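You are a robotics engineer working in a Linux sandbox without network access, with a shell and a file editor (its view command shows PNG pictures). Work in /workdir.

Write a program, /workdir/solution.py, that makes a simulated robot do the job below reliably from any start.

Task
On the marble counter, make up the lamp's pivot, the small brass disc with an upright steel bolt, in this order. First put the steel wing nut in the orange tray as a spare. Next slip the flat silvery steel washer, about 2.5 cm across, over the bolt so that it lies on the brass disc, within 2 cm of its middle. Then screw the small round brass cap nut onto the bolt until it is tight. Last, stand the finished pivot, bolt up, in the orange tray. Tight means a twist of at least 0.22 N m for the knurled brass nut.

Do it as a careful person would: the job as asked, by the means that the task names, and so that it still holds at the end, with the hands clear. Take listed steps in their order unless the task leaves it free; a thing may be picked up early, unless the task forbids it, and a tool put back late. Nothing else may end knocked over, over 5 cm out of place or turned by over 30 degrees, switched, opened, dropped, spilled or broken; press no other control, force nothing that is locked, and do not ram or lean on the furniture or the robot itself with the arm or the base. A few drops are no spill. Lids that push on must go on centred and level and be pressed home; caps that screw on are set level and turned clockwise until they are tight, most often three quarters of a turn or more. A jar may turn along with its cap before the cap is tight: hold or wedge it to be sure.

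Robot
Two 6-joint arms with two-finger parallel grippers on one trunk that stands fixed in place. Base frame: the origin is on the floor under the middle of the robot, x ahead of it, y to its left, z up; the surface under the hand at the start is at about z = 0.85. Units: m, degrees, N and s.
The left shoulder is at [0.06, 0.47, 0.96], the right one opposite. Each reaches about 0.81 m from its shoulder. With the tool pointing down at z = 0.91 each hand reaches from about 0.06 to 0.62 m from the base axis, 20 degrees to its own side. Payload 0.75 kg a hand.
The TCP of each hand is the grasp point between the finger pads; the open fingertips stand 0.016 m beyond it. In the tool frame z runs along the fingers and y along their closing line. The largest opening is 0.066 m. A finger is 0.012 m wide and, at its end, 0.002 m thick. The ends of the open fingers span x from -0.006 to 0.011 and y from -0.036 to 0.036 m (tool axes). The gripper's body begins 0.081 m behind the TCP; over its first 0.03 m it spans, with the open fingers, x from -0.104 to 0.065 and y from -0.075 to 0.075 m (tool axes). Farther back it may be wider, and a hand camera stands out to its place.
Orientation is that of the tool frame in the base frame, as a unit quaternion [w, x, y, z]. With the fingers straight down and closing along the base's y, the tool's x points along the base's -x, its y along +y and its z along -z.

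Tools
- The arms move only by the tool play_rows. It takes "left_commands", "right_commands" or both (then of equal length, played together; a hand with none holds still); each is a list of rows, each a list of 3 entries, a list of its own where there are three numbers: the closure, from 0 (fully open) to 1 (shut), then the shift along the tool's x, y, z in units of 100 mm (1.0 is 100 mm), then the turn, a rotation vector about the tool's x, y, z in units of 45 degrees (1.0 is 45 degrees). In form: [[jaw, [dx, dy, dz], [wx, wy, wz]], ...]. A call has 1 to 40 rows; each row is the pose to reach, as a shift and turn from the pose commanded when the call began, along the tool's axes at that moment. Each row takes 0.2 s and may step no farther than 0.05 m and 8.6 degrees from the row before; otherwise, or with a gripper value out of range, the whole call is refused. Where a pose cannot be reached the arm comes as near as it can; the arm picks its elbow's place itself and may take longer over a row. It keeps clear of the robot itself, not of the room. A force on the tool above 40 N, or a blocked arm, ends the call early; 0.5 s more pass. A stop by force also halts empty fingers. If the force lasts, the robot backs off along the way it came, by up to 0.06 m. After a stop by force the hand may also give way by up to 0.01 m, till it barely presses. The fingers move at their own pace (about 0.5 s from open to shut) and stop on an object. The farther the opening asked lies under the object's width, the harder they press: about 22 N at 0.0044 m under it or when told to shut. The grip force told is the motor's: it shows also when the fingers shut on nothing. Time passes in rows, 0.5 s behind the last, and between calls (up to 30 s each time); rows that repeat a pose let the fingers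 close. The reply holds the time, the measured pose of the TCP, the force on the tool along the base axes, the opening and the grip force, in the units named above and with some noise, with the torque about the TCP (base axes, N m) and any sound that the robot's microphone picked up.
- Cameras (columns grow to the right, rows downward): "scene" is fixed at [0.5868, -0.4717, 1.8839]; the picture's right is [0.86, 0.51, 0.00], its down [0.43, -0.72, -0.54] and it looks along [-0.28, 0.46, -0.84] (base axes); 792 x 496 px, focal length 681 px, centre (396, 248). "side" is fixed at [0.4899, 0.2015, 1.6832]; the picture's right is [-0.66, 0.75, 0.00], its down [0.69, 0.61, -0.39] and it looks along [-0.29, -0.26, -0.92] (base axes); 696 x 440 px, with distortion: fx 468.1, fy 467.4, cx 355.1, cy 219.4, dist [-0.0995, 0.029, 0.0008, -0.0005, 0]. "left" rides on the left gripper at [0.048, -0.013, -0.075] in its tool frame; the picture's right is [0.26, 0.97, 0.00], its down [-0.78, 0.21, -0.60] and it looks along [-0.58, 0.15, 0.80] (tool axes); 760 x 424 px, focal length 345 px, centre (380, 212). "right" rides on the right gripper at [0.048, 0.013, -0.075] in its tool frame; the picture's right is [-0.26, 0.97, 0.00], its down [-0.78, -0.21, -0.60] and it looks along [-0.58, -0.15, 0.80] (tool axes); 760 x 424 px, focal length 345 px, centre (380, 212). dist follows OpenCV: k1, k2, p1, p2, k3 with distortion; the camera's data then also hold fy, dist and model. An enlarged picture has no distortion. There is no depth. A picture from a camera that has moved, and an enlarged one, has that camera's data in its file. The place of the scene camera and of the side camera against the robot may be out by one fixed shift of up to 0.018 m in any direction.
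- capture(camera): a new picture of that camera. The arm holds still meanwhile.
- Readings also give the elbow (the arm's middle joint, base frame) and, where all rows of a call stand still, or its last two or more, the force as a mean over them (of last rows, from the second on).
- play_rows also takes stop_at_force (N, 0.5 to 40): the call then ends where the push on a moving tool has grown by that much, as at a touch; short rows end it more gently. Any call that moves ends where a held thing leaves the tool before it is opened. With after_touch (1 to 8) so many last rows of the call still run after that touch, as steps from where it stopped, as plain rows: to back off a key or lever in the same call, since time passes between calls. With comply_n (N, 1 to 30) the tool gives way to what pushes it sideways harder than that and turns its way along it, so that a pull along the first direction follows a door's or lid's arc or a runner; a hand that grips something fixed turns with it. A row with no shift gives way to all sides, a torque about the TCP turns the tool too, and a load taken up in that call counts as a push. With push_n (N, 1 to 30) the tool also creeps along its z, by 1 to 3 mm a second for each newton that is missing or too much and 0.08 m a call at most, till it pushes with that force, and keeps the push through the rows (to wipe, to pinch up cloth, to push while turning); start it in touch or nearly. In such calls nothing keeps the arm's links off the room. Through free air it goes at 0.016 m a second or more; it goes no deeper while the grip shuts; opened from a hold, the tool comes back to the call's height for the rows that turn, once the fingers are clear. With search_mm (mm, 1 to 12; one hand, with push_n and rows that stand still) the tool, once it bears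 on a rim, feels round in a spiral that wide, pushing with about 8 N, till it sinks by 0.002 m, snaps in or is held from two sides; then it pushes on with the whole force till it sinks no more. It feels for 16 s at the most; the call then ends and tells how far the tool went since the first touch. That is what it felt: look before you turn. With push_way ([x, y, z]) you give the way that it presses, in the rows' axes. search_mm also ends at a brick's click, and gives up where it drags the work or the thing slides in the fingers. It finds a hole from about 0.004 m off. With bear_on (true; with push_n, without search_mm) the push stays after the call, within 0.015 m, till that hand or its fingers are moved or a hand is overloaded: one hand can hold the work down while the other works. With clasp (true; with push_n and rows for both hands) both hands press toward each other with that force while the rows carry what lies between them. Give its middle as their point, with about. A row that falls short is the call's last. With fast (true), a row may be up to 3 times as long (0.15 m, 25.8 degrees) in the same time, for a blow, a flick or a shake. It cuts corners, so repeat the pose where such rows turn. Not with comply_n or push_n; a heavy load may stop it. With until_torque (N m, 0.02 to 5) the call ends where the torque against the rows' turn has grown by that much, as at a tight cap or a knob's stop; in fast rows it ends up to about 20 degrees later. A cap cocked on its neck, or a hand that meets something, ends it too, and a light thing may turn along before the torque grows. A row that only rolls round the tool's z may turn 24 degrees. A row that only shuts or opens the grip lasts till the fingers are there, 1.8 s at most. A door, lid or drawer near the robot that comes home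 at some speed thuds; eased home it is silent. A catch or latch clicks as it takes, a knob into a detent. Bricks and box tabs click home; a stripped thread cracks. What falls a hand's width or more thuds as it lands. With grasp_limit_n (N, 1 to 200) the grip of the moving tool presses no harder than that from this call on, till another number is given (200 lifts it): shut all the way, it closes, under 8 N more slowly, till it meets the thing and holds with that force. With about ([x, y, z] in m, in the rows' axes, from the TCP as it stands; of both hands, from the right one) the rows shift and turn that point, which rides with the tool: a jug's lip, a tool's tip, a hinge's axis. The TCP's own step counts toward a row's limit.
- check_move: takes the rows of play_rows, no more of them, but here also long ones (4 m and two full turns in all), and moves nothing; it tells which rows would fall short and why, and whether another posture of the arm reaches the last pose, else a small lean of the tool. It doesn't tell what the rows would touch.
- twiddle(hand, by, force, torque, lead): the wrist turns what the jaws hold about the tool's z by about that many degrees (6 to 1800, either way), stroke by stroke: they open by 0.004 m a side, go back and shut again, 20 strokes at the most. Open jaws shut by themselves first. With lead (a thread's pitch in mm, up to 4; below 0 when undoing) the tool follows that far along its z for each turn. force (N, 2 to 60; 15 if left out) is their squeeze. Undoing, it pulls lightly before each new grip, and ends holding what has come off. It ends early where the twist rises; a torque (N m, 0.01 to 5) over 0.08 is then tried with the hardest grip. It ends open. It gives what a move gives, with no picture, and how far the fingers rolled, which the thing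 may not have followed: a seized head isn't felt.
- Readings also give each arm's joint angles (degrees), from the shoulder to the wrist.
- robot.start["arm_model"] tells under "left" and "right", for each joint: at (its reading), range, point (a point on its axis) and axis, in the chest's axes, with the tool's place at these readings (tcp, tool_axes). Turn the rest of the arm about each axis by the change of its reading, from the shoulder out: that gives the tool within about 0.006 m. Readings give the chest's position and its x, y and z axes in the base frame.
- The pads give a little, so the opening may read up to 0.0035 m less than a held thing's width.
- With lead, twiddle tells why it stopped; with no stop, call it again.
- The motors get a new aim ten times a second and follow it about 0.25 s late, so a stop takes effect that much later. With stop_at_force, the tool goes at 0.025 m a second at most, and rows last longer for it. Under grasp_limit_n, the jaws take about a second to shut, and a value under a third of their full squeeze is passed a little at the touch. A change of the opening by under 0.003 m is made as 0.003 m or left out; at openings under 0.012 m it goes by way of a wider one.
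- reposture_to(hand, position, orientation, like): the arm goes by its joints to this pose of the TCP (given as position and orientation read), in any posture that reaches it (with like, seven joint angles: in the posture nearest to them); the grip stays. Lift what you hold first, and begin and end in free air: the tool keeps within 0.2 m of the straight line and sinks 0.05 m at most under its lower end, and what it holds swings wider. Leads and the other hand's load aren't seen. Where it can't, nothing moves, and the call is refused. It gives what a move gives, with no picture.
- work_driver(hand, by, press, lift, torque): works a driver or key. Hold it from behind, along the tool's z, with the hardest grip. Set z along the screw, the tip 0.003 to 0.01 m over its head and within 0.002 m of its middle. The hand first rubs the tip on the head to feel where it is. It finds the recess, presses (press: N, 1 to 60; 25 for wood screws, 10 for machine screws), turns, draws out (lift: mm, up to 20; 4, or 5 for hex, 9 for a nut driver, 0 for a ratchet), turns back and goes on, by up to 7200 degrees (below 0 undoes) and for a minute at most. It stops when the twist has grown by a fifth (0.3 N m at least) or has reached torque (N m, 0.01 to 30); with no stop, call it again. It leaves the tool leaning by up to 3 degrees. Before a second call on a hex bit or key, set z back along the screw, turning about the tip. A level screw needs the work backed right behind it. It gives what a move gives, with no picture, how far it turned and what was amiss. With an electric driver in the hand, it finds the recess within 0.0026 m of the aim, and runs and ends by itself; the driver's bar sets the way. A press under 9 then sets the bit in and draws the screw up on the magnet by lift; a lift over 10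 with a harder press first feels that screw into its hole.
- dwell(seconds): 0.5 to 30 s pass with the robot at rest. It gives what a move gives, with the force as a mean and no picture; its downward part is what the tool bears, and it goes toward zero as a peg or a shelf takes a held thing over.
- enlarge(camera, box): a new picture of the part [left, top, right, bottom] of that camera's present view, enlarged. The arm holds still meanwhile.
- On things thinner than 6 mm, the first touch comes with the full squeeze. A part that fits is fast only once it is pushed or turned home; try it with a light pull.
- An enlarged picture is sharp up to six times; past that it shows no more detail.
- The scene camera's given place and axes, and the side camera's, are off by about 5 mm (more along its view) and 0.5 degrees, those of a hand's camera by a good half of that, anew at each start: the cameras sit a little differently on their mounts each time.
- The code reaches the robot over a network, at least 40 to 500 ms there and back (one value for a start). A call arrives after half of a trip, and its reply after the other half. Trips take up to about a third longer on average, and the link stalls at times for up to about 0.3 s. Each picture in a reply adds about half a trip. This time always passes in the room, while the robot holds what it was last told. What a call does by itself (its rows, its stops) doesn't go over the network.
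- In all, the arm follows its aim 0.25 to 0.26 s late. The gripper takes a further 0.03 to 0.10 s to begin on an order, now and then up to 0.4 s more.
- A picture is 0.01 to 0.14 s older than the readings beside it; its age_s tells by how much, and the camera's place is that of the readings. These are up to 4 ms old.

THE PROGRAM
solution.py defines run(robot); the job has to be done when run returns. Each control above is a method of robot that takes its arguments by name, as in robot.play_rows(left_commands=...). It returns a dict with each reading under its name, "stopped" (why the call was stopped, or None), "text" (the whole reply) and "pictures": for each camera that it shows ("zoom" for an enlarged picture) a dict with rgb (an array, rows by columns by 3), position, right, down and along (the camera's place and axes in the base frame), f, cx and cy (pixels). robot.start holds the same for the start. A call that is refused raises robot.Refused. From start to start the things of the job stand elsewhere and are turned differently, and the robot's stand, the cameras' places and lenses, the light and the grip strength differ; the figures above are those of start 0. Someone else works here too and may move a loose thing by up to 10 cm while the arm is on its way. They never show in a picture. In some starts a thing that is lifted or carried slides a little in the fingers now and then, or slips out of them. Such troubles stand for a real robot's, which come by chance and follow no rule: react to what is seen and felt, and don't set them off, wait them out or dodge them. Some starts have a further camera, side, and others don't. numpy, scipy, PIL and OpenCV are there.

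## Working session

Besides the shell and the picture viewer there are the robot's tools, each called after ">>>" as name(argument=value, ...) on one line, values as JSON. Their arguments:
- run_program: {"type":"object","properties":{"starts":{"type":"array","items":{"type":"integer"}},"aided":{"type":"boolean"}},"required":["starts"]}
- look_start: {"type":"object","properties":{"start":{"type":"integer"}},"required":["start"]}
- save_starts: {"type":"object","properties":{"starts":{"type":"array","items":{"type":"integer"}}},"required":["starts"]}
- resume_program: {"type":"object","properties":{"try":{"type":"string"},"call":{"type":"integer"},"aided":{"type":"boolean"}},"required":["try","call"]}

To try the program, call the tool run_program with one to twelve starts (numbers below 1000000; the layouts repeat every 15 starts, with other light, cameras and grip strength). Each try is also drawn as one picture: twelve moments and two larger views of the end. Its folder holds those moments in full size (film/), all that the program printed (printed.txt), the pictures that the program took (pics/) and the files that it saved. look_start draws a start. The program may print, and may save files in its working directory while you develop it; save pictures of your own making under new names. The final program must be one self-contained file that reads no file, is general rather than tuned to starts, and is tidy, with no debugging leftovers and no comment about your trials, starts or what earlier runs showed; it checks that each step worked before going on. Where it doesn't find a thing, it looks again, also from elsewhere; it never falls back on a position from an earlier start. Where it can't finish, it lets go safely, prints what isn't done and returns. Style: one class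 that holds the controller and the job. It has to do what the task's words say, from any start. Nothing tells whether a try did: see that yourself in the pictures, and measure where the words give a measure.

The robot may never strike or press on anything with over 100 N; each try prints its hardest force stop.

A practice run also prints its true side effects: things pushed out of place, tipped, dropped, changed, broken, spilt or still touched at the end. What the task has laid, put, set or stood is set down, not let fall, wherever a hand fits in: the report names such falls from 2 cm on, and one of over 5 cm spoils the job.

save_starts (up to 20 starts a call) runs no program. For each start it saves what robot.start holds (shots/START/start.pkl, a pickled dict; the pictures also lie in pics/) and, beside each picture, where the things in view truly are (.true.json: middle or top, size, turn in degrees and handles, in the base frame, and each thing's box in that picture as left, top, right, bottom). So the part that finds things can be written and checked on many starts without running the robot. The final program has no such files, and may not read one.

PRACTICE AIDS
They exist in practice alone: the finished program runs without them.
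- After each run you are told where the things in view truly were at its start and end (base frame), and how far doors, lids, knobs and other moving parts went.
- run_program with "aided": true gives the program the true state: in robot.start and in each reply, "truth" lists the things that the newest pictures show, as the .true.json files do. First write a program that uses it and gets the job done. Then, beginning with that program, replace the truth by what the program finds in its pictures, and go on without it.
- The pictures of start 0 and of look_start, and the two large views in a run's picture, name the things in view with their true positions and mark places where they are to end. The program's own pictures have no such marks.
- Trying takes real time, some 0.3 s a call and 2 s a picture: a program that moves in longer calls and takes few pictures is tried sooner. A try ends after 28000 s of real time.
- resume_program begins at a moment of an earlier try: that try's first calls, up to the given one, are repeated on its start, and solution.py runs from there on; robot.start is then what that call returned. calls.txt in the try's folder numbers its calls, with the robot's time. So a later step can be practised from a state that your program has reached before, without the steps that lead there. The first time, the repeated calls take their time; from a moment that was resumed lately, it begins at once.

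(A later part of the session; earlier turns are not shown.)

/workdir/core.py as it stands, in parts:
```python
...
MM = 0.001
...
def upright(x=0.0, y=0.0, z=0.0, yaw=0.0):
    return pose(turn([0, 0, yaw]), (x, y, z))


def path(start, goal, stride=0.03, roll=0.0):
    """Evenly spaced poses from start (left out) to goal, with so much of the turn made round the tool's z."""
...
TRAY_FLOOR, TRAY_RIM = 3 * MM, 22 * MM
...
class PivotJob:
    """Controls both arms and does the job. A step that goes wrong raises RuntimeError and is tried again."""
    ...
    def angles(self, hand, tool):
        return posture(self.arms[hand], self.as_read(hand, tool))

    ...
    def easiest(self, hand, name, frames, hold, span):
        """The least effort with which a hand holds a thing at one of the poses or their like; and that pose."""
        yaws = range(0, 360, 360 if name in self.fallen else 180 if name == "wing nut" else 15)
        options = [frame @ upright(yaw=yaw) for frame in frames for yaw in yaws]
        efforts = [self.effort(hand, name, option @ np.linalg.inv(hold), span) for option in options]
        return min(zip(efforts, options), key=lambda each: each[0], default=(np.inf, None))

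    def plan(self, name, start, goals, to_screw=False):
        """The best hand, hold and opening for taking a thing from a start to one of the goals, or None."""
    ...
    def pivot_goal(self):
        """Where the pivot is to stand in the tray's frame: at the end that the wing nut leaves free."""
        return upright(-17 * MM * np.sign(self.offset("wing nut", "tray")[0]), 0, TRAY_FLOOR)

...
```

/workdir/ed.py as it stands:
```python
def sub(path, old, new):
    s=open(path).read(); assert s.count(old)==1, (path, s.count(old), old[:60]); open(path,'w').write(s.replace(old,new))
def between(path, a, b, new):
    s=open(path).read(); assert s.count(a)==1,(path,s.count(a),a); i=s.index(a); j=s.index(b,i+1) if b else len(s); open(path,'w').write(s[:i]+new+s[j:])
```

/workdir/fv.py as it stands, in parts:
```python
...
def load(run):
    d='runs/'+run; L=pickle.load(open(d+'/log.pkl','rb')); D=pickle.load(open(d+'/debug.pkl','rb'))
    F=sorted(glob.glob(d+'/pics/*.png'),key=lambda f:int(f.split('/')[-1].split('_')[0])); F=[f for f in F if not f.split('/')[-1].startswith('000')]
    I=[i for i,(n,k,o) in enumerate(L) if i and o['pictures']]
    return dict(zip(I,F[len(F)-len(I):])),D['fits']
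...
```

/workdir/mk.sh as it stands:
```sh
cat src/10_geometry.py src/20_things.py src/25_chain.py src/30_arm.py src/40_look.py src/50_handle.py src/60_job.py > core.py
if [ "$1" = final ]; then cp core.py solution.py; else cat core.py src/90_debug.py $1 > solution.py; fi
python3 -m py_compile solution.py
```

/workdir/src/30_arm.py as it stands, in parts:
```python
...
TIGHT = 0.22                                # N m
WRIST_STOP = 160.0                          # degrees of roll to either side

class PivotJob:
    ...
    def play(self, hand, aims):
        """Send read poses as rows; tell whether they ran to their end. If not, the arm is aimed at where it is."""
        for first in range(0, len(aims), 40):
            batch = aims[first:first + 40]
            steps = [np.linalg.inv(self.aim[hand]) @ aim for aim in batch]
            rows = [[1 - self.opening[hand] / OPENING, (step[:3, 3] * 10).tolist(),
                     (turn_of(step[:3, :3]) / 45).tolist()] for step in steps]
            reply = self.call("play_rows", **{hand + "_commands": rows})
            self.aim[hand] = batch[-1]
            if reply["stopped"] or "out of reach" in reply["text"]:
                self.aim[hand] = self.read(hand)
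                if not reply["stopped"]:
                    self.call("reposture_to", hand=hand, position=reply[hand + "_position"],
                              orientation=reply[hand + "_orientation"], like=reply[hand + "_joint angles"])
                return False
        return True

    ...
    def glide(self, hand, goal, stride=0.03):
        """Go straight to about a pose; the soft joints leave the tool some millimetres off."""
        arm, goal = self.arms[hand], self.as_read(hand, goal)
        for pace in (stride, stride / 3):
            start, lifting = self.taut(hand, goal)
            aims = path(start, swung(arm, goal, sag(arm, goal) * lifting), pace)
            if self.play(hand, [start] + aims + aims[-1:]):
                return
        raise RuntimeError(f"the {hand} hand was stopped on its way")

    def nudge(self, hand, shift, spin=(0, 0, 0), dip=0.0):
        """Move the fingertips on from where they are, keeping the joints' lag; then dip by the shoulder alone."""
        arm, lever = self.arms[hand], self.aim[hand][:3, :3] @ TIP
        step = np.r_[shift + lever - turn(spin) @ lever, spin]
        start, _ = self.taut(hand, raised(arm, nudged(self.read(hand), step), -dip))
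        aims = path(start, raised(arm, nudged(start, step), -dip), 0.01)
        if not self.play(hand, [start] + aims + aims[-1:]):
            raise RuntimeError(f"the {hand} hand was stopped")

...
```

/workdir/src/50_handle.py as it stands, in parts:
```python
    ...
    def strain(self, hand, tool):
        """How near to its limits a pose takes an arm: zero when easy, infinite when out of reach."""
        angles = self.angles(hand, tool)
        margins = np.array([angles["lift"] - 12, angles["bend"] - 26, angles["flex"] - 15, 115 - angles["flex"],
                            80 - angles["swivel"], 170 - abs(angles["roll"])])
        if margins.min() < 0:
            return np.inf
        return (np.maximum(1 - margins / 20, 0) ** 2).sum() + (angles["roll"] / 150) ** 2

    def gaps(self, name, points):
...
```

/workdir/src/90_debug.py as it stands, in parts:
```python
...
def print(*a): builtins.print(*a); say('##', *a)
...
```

```bash
cd /workdir && grep -n -B12 "washer caught" runs/031_start209/out.txt | cut -c1-170; grep -B3 "not where" runs/031_start20[248]/out.txt runs/031_start1013/out.txt | cut -c10-190; grep -n -A14 "^def path" src/10_geometry.py
```

```text
65-187   settle x3 miss(-0.2 -0.4 0.7) L tips(433.5 113.3 65.3) z(2.1 -1.7) r1 lag(-0 -1 15) F(14 -14 0) w22.4
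66-189   lower x2 miss(-0.6 0.6 -0.1) L tips(433.7 112.6 61.6) z(1.9 -1.8) r1 lag(-1 0 -4) F(-0 1 4) w22.4 was@(436 115 63) t2 y-142
67-204   settle x15 miss(0.7 0.3 -0.9) L tips(432.6 112.7 66.9) z(2.2 -2.0) r1 lag(2 -2 -1) F(-15 14 -3) w22.4
68-207   lower x3 miss(-1.2 1.7 -0.3) L tips(434.3 111.5 61.8) z(2.0 -1.9) r1 lag(-0 -0 -3) F(-7 6 -0) w22.4 was@(437 114 63) t2 y-142
69-213   settle x6 miss(-0.4 -0.2 -2.8) L tips(433.7 113.1 68.8) z(2.1 -2.1) r1 lag(1 -0 -1) F(-16 15 -4) w22.3
70-217   lower x4 miss(-1.2 0.3 0.5) L tips(434.3 112.9 61.0) z(1.6 -1.6) r1 lag(0 0 -3) F(-9 8 -1) w22.3 was@(438 114 62) t2 y-150
71-223   settle x6 miss(0.1 -0.4 -0.2) L tips(433.2 113.3 66.2) z(2.3 -2.2) r1 lag(-1 -2 15) F(16 -14 1) w22.3
72-226   lower x3 miss(-0.0 0.4 -0.9) L tips(433.1 112.8 62.4) z(2.0 -1.9) r1 lag(-1 -0 -2) F(-1 0 4) w22.3 was@(437 114 64) t2 y-150
73-232   press x1 -3 L tips(433.2 112.1 59.7) z(1.7 -1.7) r1 lag(-1 0 -8) F(-3 3 8) w22.3
74-232   lower x6 miss(-0.5 1.4 -3.6) L tips(433.2 112.1 59.7) z(1.7 -1.7) r1 lag(-1 0 -8) F(-3 3 8) w22.3 was@(437 113 61) t2 y-150
75-237   press x1 -4.8 L tips(433.9 112.4 57.9) z(1.6 -1.6) r1 lag(-2 2 -9) F(-1 0 9) w22.3
76-237   lower x5 miss(-1.2 1.2 -49.8) L tips(433.9 112.4 57.9) z(1.6 -1.6) r1 lag(-2 2 -9) F(-1 0 9) w22.3 was@(437 113 60) t14 y-150
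77:237 ## Trouble: the washer caught on something on its way down.
--
109-305   sight_hold x1 q0.82/0.87 hold(4.7 0.0 16.0) up(-1.5 -0.0) was@(435 115 69) t3 y-150
110-306   sight x1 pivot q0.85/0.61 at(431.3 115.2) moved(0.1 0.0) piv@(435 116 30) t0 y62
111-312   settle x6 miss(-0.2 0.2 0.4) L tips(433.6 113.0 65.6) z(1.7 -1.7) r2 lag(-1 -2 -1) F(-6 6 0) w22.3
112-316   lower x4 miss(1.1 2.5 0.7) L tips(432.0 111.0 60.8) z(1.3 -1.7) r2 lag(-0 0 -4) F(-11 11 -0) w22.3 was@(435 112 61) t1 y-151
113-323   settle x7 miss(-0.3 -0.5 0.6) L tips(433.6 113.7 65.4) z(1.8 -2.0) r2 lag(-1 -1 12) F(16 -15 3) w22.3
114-326   lower x3 miss(0.0 -1.0 0.2) L tips(433.0 114.6 61.3) z(1.7 -1.5) r2 lag(-1 -1 -4) F(-5 6 1) w22.3 was@(437 116 61) t2 y-151
115-334   settle x8 miss(0.3 0.3 -1.2) L tips(433.1 112.9 67.2) z(2.1 -1.9) r1 lag(1 -0 13) F(9 -10 0) w22.3
116-338   lower x4 miss(0.1 -0.2 -0.3) L tips(433.0 113.7 61.8) z(1.5 -1.6) r1 lag(-0 -0 -3) F(-7 6 3) w22.3 was@(436 115 62) t2 y-150
117-344   press x1 -4.2 L tips(433.3 113.5 59.0) z(1.2 -1.3) r1 lag(0 -1 -6) F(-15 14 1) w22.3
118-344   lower x6 miss(-0.7 0.4 -2.9) L tips(433.3 113.5 59.0) z(1.2 -1.3) r1 lag(0 -1 -6) F(-15 14 1) w22.3 was@(437 115 60) t15 y-150
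119-347   press x1 -3.6 L tips(434.0 113.1 58.6) z(1.2 -1.3) r2 lag(-0 -1 -6) F(-11 9 3) w22.3
120-347   lower x3 miss(-1.4 0.8 -50.5) L tips(434.0 113.1 58.6) z(1.2 -1.3) r2 lag(-0 -1 -6) F(-11 9 3) w22.3 was@(437 114 59) t16 y-150
121:347 ## Trouble: the washer caught on something on its way down.
start202/out.txt-98   settle x1 miss(-0.1 0.2 -2.6) L tips(288.4 199.5 14.6) z(-0.1 0.0) r-4 lag(-2 0 -5) F(1 -1 7) w37.6
start202/out.txt-102   seek x1 washer q0.86/0.67 (301.6 159.0 0.0) was@(300 157 1) t0 y173
start202/out.txt-102   sight x2 washer q0.86/0.67 at(301.6 159.0) moved(-0.1 0.0) was@(300 157 1) t0 y173
start202/out.txt:102 ## Trouble: the washer is not where it was expected.

start204/out.txt-38   settle x2 miss(-0.4 -0.1 -1.5) R tips(270.6 -113.4 38.5) z(0.4 0.3) r-54 lag(-0 -1 -8) F(1 3 6) w24.9
start204/out.txt-42   seek x1 wing nut q0.67/1.00 (330.2 -118.0 0.0) win@(335 -115 10) t0 y26
start204/out.txt-42   sight x2 wing nut q0.67/1.00 at(330.2 -118.0) moved(0.0 0.0) win@(335 -115 10) t0 y26
start204/out.txt:42 ## Trouble: the wing nut is not where it was expected.

start208/out.txt-321   sight_hold x1 q0.58/0.48 hold(-1.8 0.3 17.7) up(-0.0 0.0) cap@(341 124 88) t3 y66
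start208/out.txt-323   seek x1 pivot q0.90/0.61 (352.7 106.5 0.0) piv@(354 109 30) t0 y-60
start208/out.txt-323   sight x2 pivot q0.90/0.61 at(352.7 106.5) moved(0.0 0.0) piv@(354 109 30) t0 y-60
start208/out.txt:323 ## Trouble: the pivot is not where it was expected.

start1013/out.txt-713   travel x2 L tips(381.8 131.2 101.5) z(-6.8 7.1) r-2 lag(1 -0 -1) F(-16 16 -6) w43.8 
start1013/out.txt-717   seek x1 pivot q0.85/0.98 (384.9 128.3 0.0) piv@(385 127 30) t0 y-138
start1013/out.txt-717   sight x2 pivot q0.85/0.98 at(384.9 128.3) moved(0.0 0.0) piv@(385 127 30) t0 y-138 cap@(385 127 59) t0 y-150
start1013/out.txt:717 ## Trouble: the pivot is not where it was expected.
72:def path(start, goal, stride=0.03, roll=0.0):
73-    """Evenly spaced poses from start (left out) to goal, with so much of the turn made round the tool's z."""
74-    shift = goal[:3, 3] - start[:3, 3]
75-    spin = turn_of(goal[:3, :3] @ turn([0, 0, -roll]) @ start[:3, :3].T)
76-    count = int(max(np.linalg.norm(shift) / stride, (np.linalg.norm(spin) + abs(roll)) / 8)) + 1
77-    return [nudged(start, part * np.r_[shift, spin]) @ upright(yaw=part * roll)
78-            for part in np.linspace(0, 1, count + 1)[1:]]
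79-
80-
81-# ---------------------------------------------------------------- pictures
82-# A view is a dict: rgb, the camera matrix K and the camera's pose T in the counter frame.
83-
84-def camera_pose(picture):
85-    axes = np.array([picture["right"], picture["down"], picture["along"]]).T
86-    return pose(Rotation.from_matrix(axes).as_matrix(), picture["position"])
```

```bash
cd /workdir && python3 - <<'E'
import pickle,numpy as np
L=pickle.load(open('runs/031_start203/log.pkl','rb'))
for i in range(1008,1036):
    t,k,o=L[i]
    if t!='play_rows': print(i,t); continue
    h='left' if 'left_commands' in k else 'right'
    rows=k[h+'_commands']
    print(i,h[0],'%.1f'%(o['clock']-L[i-1][2].get('clock',0)),len(rows),np.round(np.array(rows[0][1])*100,1),np.round(np.array(rows[-1][1])*100,1),o[h+'_position'],o[h+'_joint angles'][1:4:2],o[h+'_wrist_force'],[l for l in o['text'].split('\n') if not l.startswith(('clock','left','right','chest','taken','stops so')) and 'times; it has' not in l])
E
sed -n 438,446p runs/031_start203/out.txt | cut -c1-200
```

```text
1008 l 1.3 3 [ 9.7  0.1 21.2] [10.8  0.1 23.5] [0.3974, -0.0715, 0.932] [49.1, 39.5] [-4.0, 6.9, -2.2] []
1009 l 1.2 3 [ 0. -0.  0.] [-2.7 -0.2 -4.8] [0.3987, -0.0718, 0.9434] [49.2, 37.3] [-17.6, 29.2, -8.0] []
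1010 l 1.2 3 [0. 0. 0.] [ 0.9 -0.8  2.6] [0.3992, -0.0733, 0.9423] [49.3, 37.5] [2.9, -3.6, 3.5] []
1011 l 1.2 3 [-10.9  -0.3 -26.9] [ -9.3  -0.9 -25.4] [0.3983, -0.0729, 0.947] [49.3, 36.6] [17.7, -27.7, 2.9] []
1012 l 1.3 3 [ 0. -0.  0.] [ 2.7 -0.1  4.9] [0.3981, -0.0727, 0.9379] [49.2, 38.5] [21.9, -33.1, 3.1] []
1013 l 1.2 3 [11.5  0.2 24.7] [12.6  0.3 26.9] [0.3978, -0.0728, 0.9377] [49.3, 38.3] [-4.2, 7.5, 1.1] []
1014 l 1.2 3 [ 0.  0. -0.] [1.  0.  2.3] [0.3981, -0.0732, 0.9348] [49.3, 38.8] [4.9, -7.0, 5.3] []
1015 l 1.2 3 [0. 0. 0.] [-0.7 -0.  -3.2] [0.3967, -0.0711, 0.9317] [49.3, 39.2] [-16.4, 26.9, -7.2] []
1016 l 1.2 3 [-0.  0.  0.] [-3.3  0.1 -4.9] [0.3974, -0.0721, 0.9387] [49.4, 37.8] [-0.5, 2.2, 2.1] []
1017 l 1.4 3 [0. 0. 0.] [-0.6  0.1 -0.3] [0.3975, -0.0723, 0.9399] [49.4, 37.6] [-18.8, 28.8, -6.8] []
1018 l 1.3 3 [0. 0. 0.] [1.  0.  2.3] [0.3977, -0.0725, 0.938] [49.6, 37.5] [-11.0, 16.4, -2.2] []
1019 l 1.2 3 [ 0. -0.  0.] [1.  0.  2.3] [0.3981, -0.0733, 0.9339] [50.0, 37.5] [-18.4, 27.6, -6.4] []
1020 l 1.2 3 [ -8.2  -0.2 -19.7] [ -9.1  -0.2 -23.5] [0.3978, -0.073, 0.9344] [50.1, 37.2] [17.2, -26.9, 1.8] []
1021 l 1.2 3 [-0. -0.  0.] [-1.2  0.1 -3.3] [0.3981, -0.0738, 0.9373] [50.1, 36.8] [16.1, -26.1, 0.4] []
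1022 l 1.5 3 [0. 0. 0.] [ 0.2  0.2 -1.7] [0.3978, -0.0729, 0.9396] [49.5, 37.4] [21.6, -34.1, 3.6] []
1023 l 1.7 3 [14.   0.3 30. ] [15.1  0.3 32.2] [0.3969, -0.0715, 0.9151] [51.7, 37.5] [-1.6, 3.3, 4.1] []
1024 l 1.6 2 [0. 0. 0.] [0. 0. 0.] [0.397, -0.0714, 0.9149] [51.7, 37.5] [7.1, -11.5, 2.5] []
1025 l 2.0 7 [-0.8 -0.  -1.9] [-19.4  -1.6 -56. ] [0.395, -0.0695, 0.9424] [48.8, 38.1] [-0.9, 2.3, -8.2] []
1026 l 1.7 5 [19.1  0.3 41.3] [ 9.   0.2 20. ] [0.395, -0.0725, 0.948] [52.4, 29.8] [-18.6, 28.4, -6.9] []
1027 l 1.2 3 [0. 0. 0.] [  8.2  -0.1 -25.7] [0.3896, -0.0621, 0.9481] [49.8, 34.4] [19.8, -33.2, 4.1] []
1028 l 1.3 3 [0. 0. 0.] [-4.7 -2.3  1.5] [0.3911, -0.0647, 0.9485] [48.4, 37.3] [17.3, -26.8, 4.3] []
1029 l 1.3 3 [-0.  0. -0.] [-3.4  0.1  1.2] [0.3926, -0.0667, 0.9558] [48.4, 36.2] [-9.6, 15.3, -7.5] []
1030 l 1.4 4 [19.   0.5 44.6] [14.9  0.4 35.2] [0.391, -0.0645, 0.9337] [50.7, 35.3] [-18.4, 30.0, -6.3] []
1031 l 2.2 8 [0. 0. 0.] [121.3  28.  -89.5] [0.348, 0.0734, 0.9665] [19.5, 82.2] [12.1, -17.0, 2.6] []
1032 l 1.5 4 [-0.  0. -0.] [ -3.6  -1.1 -14.2] [0.3472, 0.0745, 0.9773] [19.2, 80.5] [-1.3, -0.7, -8.1] []
1033 l 2.0 7 [-0.  0. -0.] [120.5  74.  -40.2] [0.3056, 0.2124, 0.9983] [-3.3, 106.0] [9.9, -10.4, 1.1] []
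1034 l 1.2 3 [0. 0. 0.] [-0.9 -0.6 -7.2] [0.3034, 0.216, 0.9994] [-3.5, 105.9] [0.4, -0.7, -10.0] []
1035 l 2.0 7 [-0.2  0.4 16.4] [ 90.2 111.9 -26.3] [0.2653, 0.3536, 1.0175] [-22.2, 120.4] [11.4, -7.8, 2.7] []
1028 ## Trouble: row 1 steps farther than a row can; nothing moved.
1028 > clear_hands  t2442
1028 > stow_pivot  t2442
1028  > stow_wing_nut  t2442
1038   travel x10 L tips(249.3 380.1 155.7) z(-2.1 1.1) r-25 lag(0 0 13) F(-0 -2 -9) w44.1 
1041   travel x3 R tips(317.4 -72.0 112.4) z(-0.3 0.4) r-57 lag(-0 2 -3) F(-11 -17 -6) w66.1 
1044   sight x1 tray q0.80/0.85 at(378.2 -69.1) moved(0.0 0.0) tra@(380 -70 11) t0 y0
1045   sight x1 wing nut q0.76/1.00 at(347.0 -70.7) moved(0.0 0.0) win@(348 -72 13) t0 y-90
1046  travel x1 R tips(362.4 -67.5 113.2) z(-0.4 0.1) r-53 lag(2 -2 -1) F(-15 -19 -6) w66.1 
```

```bash
cd /workdir && cp final_v1.py solution.py && python3 - <<'E'
import pickle
L=pickle.load(open('runs/031_start203/log.pkl','rb'))
for i in (1022,1023):
    print([l for l in L[i][2]['text'].split('\n') if not l.startswith(('left_','right_','chest'))], L[i][2]['stopped'])
E
cat > plans.py <<'E'
import pickle,glob,sys,numpy as np,core
from core import *
old=PivotJob.effort
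def priced(k,b0):
    def effort(j,hand,name,tool,span):
        e=old(j,hand,name,tool,span)
        return e if e==np.inf else e+k*(max(0,b0-j.angles(hand,tool)['bend'])/10)**2
    return effort
seen=set()
for d in sorted(glob.glob('runs/031_*'))+sorted(glob.glob('runs/027_*')):
    lay=int(d.split('start')[1])%15
    if lay in seen: continue
    seen.add(lay)
    D=pickle.load(open(d+'/debug.pkl','rb'))
    for tag,f in (('old',old),('new',priced(1,52))):
        PivotJob.effort=f
        st=next(s for s in (pickle.loads(D['states'][n]) for n in sorted(D['states'])) if s['things'])
        j=PivotJob.__new__(PivotJob); j.__dict__.update(st); out=[]
        for name in ('wing nut','washer','pivot'):
            goals={'wing nut':lambda:[j.things['tray']@upright(e*MM,0,TRAY_FLOOR,y) for e in(-34,34) for y in range(45,136,15)],
                   'washer':lambda:[j.things['pivot']@upright(z=8*MM)],'pivot':lambda:[j.things['tray']@j.pivot_goal()]}[name]()
            w=j.plan(name,j.things[name],goals)
            if w is None:
                out.append('%s via spot      '%name[:3])
                if name=='wing nut': j.things[name]=goals[0]
                continue
            h,hold,span=w; fr=[j.easiest(h,name,x,hold,span)[1] for x in([j.things[name]],goals)]
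            out.append('%s %s lean%3.0f b%3.0f %3.0f'%(name[:3],h[0],-np.degrees(np.arcsin(hold[0,2])),*[j.angles(h,x@np.linalg.inv(hold))['bend'] for x in fr]))
            if name=='washer': del j.things[name]; del j.things['cap nut']
            else: j.things[name]=fr[1]
        print('%2d'%lay,tag,' | '.join(out))
E
python3 plans.py
```

```text
['clock: 1276.9', "left joints allow a turn about the tool's z of: [170.0, -180.0]", 'stops so far: 2, the hardest at 40 N'] None
['clock: 1278.6', "left joints allow a turn about the tool's z of: [170.0, -180.0]", 'stops so far: 2, the hardest at 40 N'] None
 8 old win r lean -0 b 72  67 | was l lean -0 b 48  77 | piv l lean 20 b 94  30
 8 new win r lean -0 b 72  67 | was l lean -0 b 48  77 | piv l lean 30 b101  50
14 old win l lean 10 b 75  48 | was l lean -0 b 54  58 | piv l lean 20 b 79  39
14 new win l lean 10 b 75  48 | was l lean -0 b 54  58 | piv l lean 30 b 89  55
 6 old win l lean 20 b 87  42 | was l lean -0 b 99  75 | piv l lean 30 b101  39
 6 new win l lean 20 b 87  42 | was l lean -0 b 99  75 | piv l lean 40 b102  55
 7 old win l lean -0 b 55  55 | was l lean -0 b104  86 | piv l lean -0 b 83  40
 7 new win l lean -0 b 55  55 | was l lean -0 b104  86 | piv l lean 10 b 92  55
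 9 old win r lean -0 b 88  60 | was l lean -0 b 92  74 | piv r lean 30 b 45  81
 9 new win r lean -0 b 88  60 | was l lean -0 b 92  74 | piv l lean 30 b 97  47
10 old win r lean-30 b 45  52 | was l lean -0 b 78  47 | piv l lean 30 b 81  35
10 new win r lean-30 b 45  52 | was l lean 10 b 88  61 | piv l lean 40 b 86  52
11 old win r lean 30 b 41  93 | was l lean -0 b 78  53 | piv l lean 20 b 75  34
11 new win l lean-30 b 88  46 | was l lean -0 b 78  53 | piv l lean 30 b 85  52
12 old win r lean 10 b 30  80 | was l lean -0 b 85  79 | piv r lean 30 b 28  87
12 new win r lean-30 b 49  69 | was l lean -0 b 85  79 | piv r lean 40 b 47  90
13 old win l lean 10 b107  48 | was l lean -0 b 85  79 | piv l lean 20 b 96  40
13 new win l lean 10 b107  48 | was l lean -0 b 85  79 | piv l lean 30 b101  56
 0 old win l lean 10 b 87  46 | was l lean -0 b 42  67 | piv l lean 20 b 85  50
 0 new win l lean 10 b 87  46 | was l lean 10 b 58  78 | piv l lean 20 b 85  50
 1 old win r lean 10 b 34  89 | was l lean -0 b 97  67 | piv l lean 20 b 85  39
 1 new win r lean-30 b 54  76 | was l lean -0 b 97  67 | piv l lean 30 b 93  56
 2 old win r lean -0 b 58  50 | was l lean -0 b 47  52 | piv l lean 40 b 90  45
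 2 new win r lean 10 b 69  63 | was l lean 10 b 62  65 | piv l lean 40 b 90  45
 3 old win l lean 10 b 46  52 | was l lean -0 b 56  78 | piv l lean 20 b 94  44
 3 new win l lean 10 b 46  52 | was l lean -0 b 56  78 | piv l lean 20 b 94  44
 4 old win l lean -0 b102  44 | was l lean -0 b 90  74 | piv l lean 10 b 81  41
 4 new win l lean 10 b110  59 | was l lean -0 b 90  74 | piv l lean 20 b 91  57
 5 old win r lean -0 b 55  63 | was l lean -0 b 50  77 | piv l lean 30 b102  38
 5 new win r lean -0 b 55  63 | was l lean -0 b 50  77 | piv l lean 40 b103  54
```

```bash
cd /workdir && python3 - <<'E'
from ed import *
sub('src/50_handle.py','''        return (np.maximum(1 - margins / 20, 0) ** 2).sum() + (angles["roll"] / 150) ** 2
''','''        stretch = max(0.0, 50 - angles["bend"]) / 10    # an outstretched arm reads its friction as a great force
        return (np.maximum(1 - margins / 20, 0) ** 2).sum() + (angles["roll"] / 150) ** 2 + stretch ** 2
''')
sub('src/30_arm.py','''            if reply["stopped"] or "out of reach" in reply["text"]:
''','''            overloaded = np.linalg.norm(reply[hand + "_wrist_force"]) > FORCE_LIMIT
            if reply["stopped"] or overloaded or "out of reach" in reply["text"]:
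''')
sub('src/30_arm.py','''WRIST_STOP = 160.0 ''','''FORCE_LIMIT = 39.5                          # N; about here the robot gives up a command
WRIST_STOP = 160.0 ''')
sub('src/30_arm.py','''            if self.play(hand, [start] + aims + aims[-1:]):
''','''            if self.play(hand, path(self.aim[hand], start, 0.045) + aims + aims[-1:]):
''')
sub('src/30_arm.py','''        if not self.play(hand, [start] + aims + aims[-1:]):
''','''        if not self.play(hand, path(self.aim[hand], start, 0.045) + aims + aims[-1:]):
''')
E
sh mk.sh; python3 -c "print([s%15 for s in (308,314,306,309,310,311,312,300,301,305,313,307)])"
```

```text
[8, 14, 6, 9, 10, 11, 12, 0, 1, 5, 13, 7]
```

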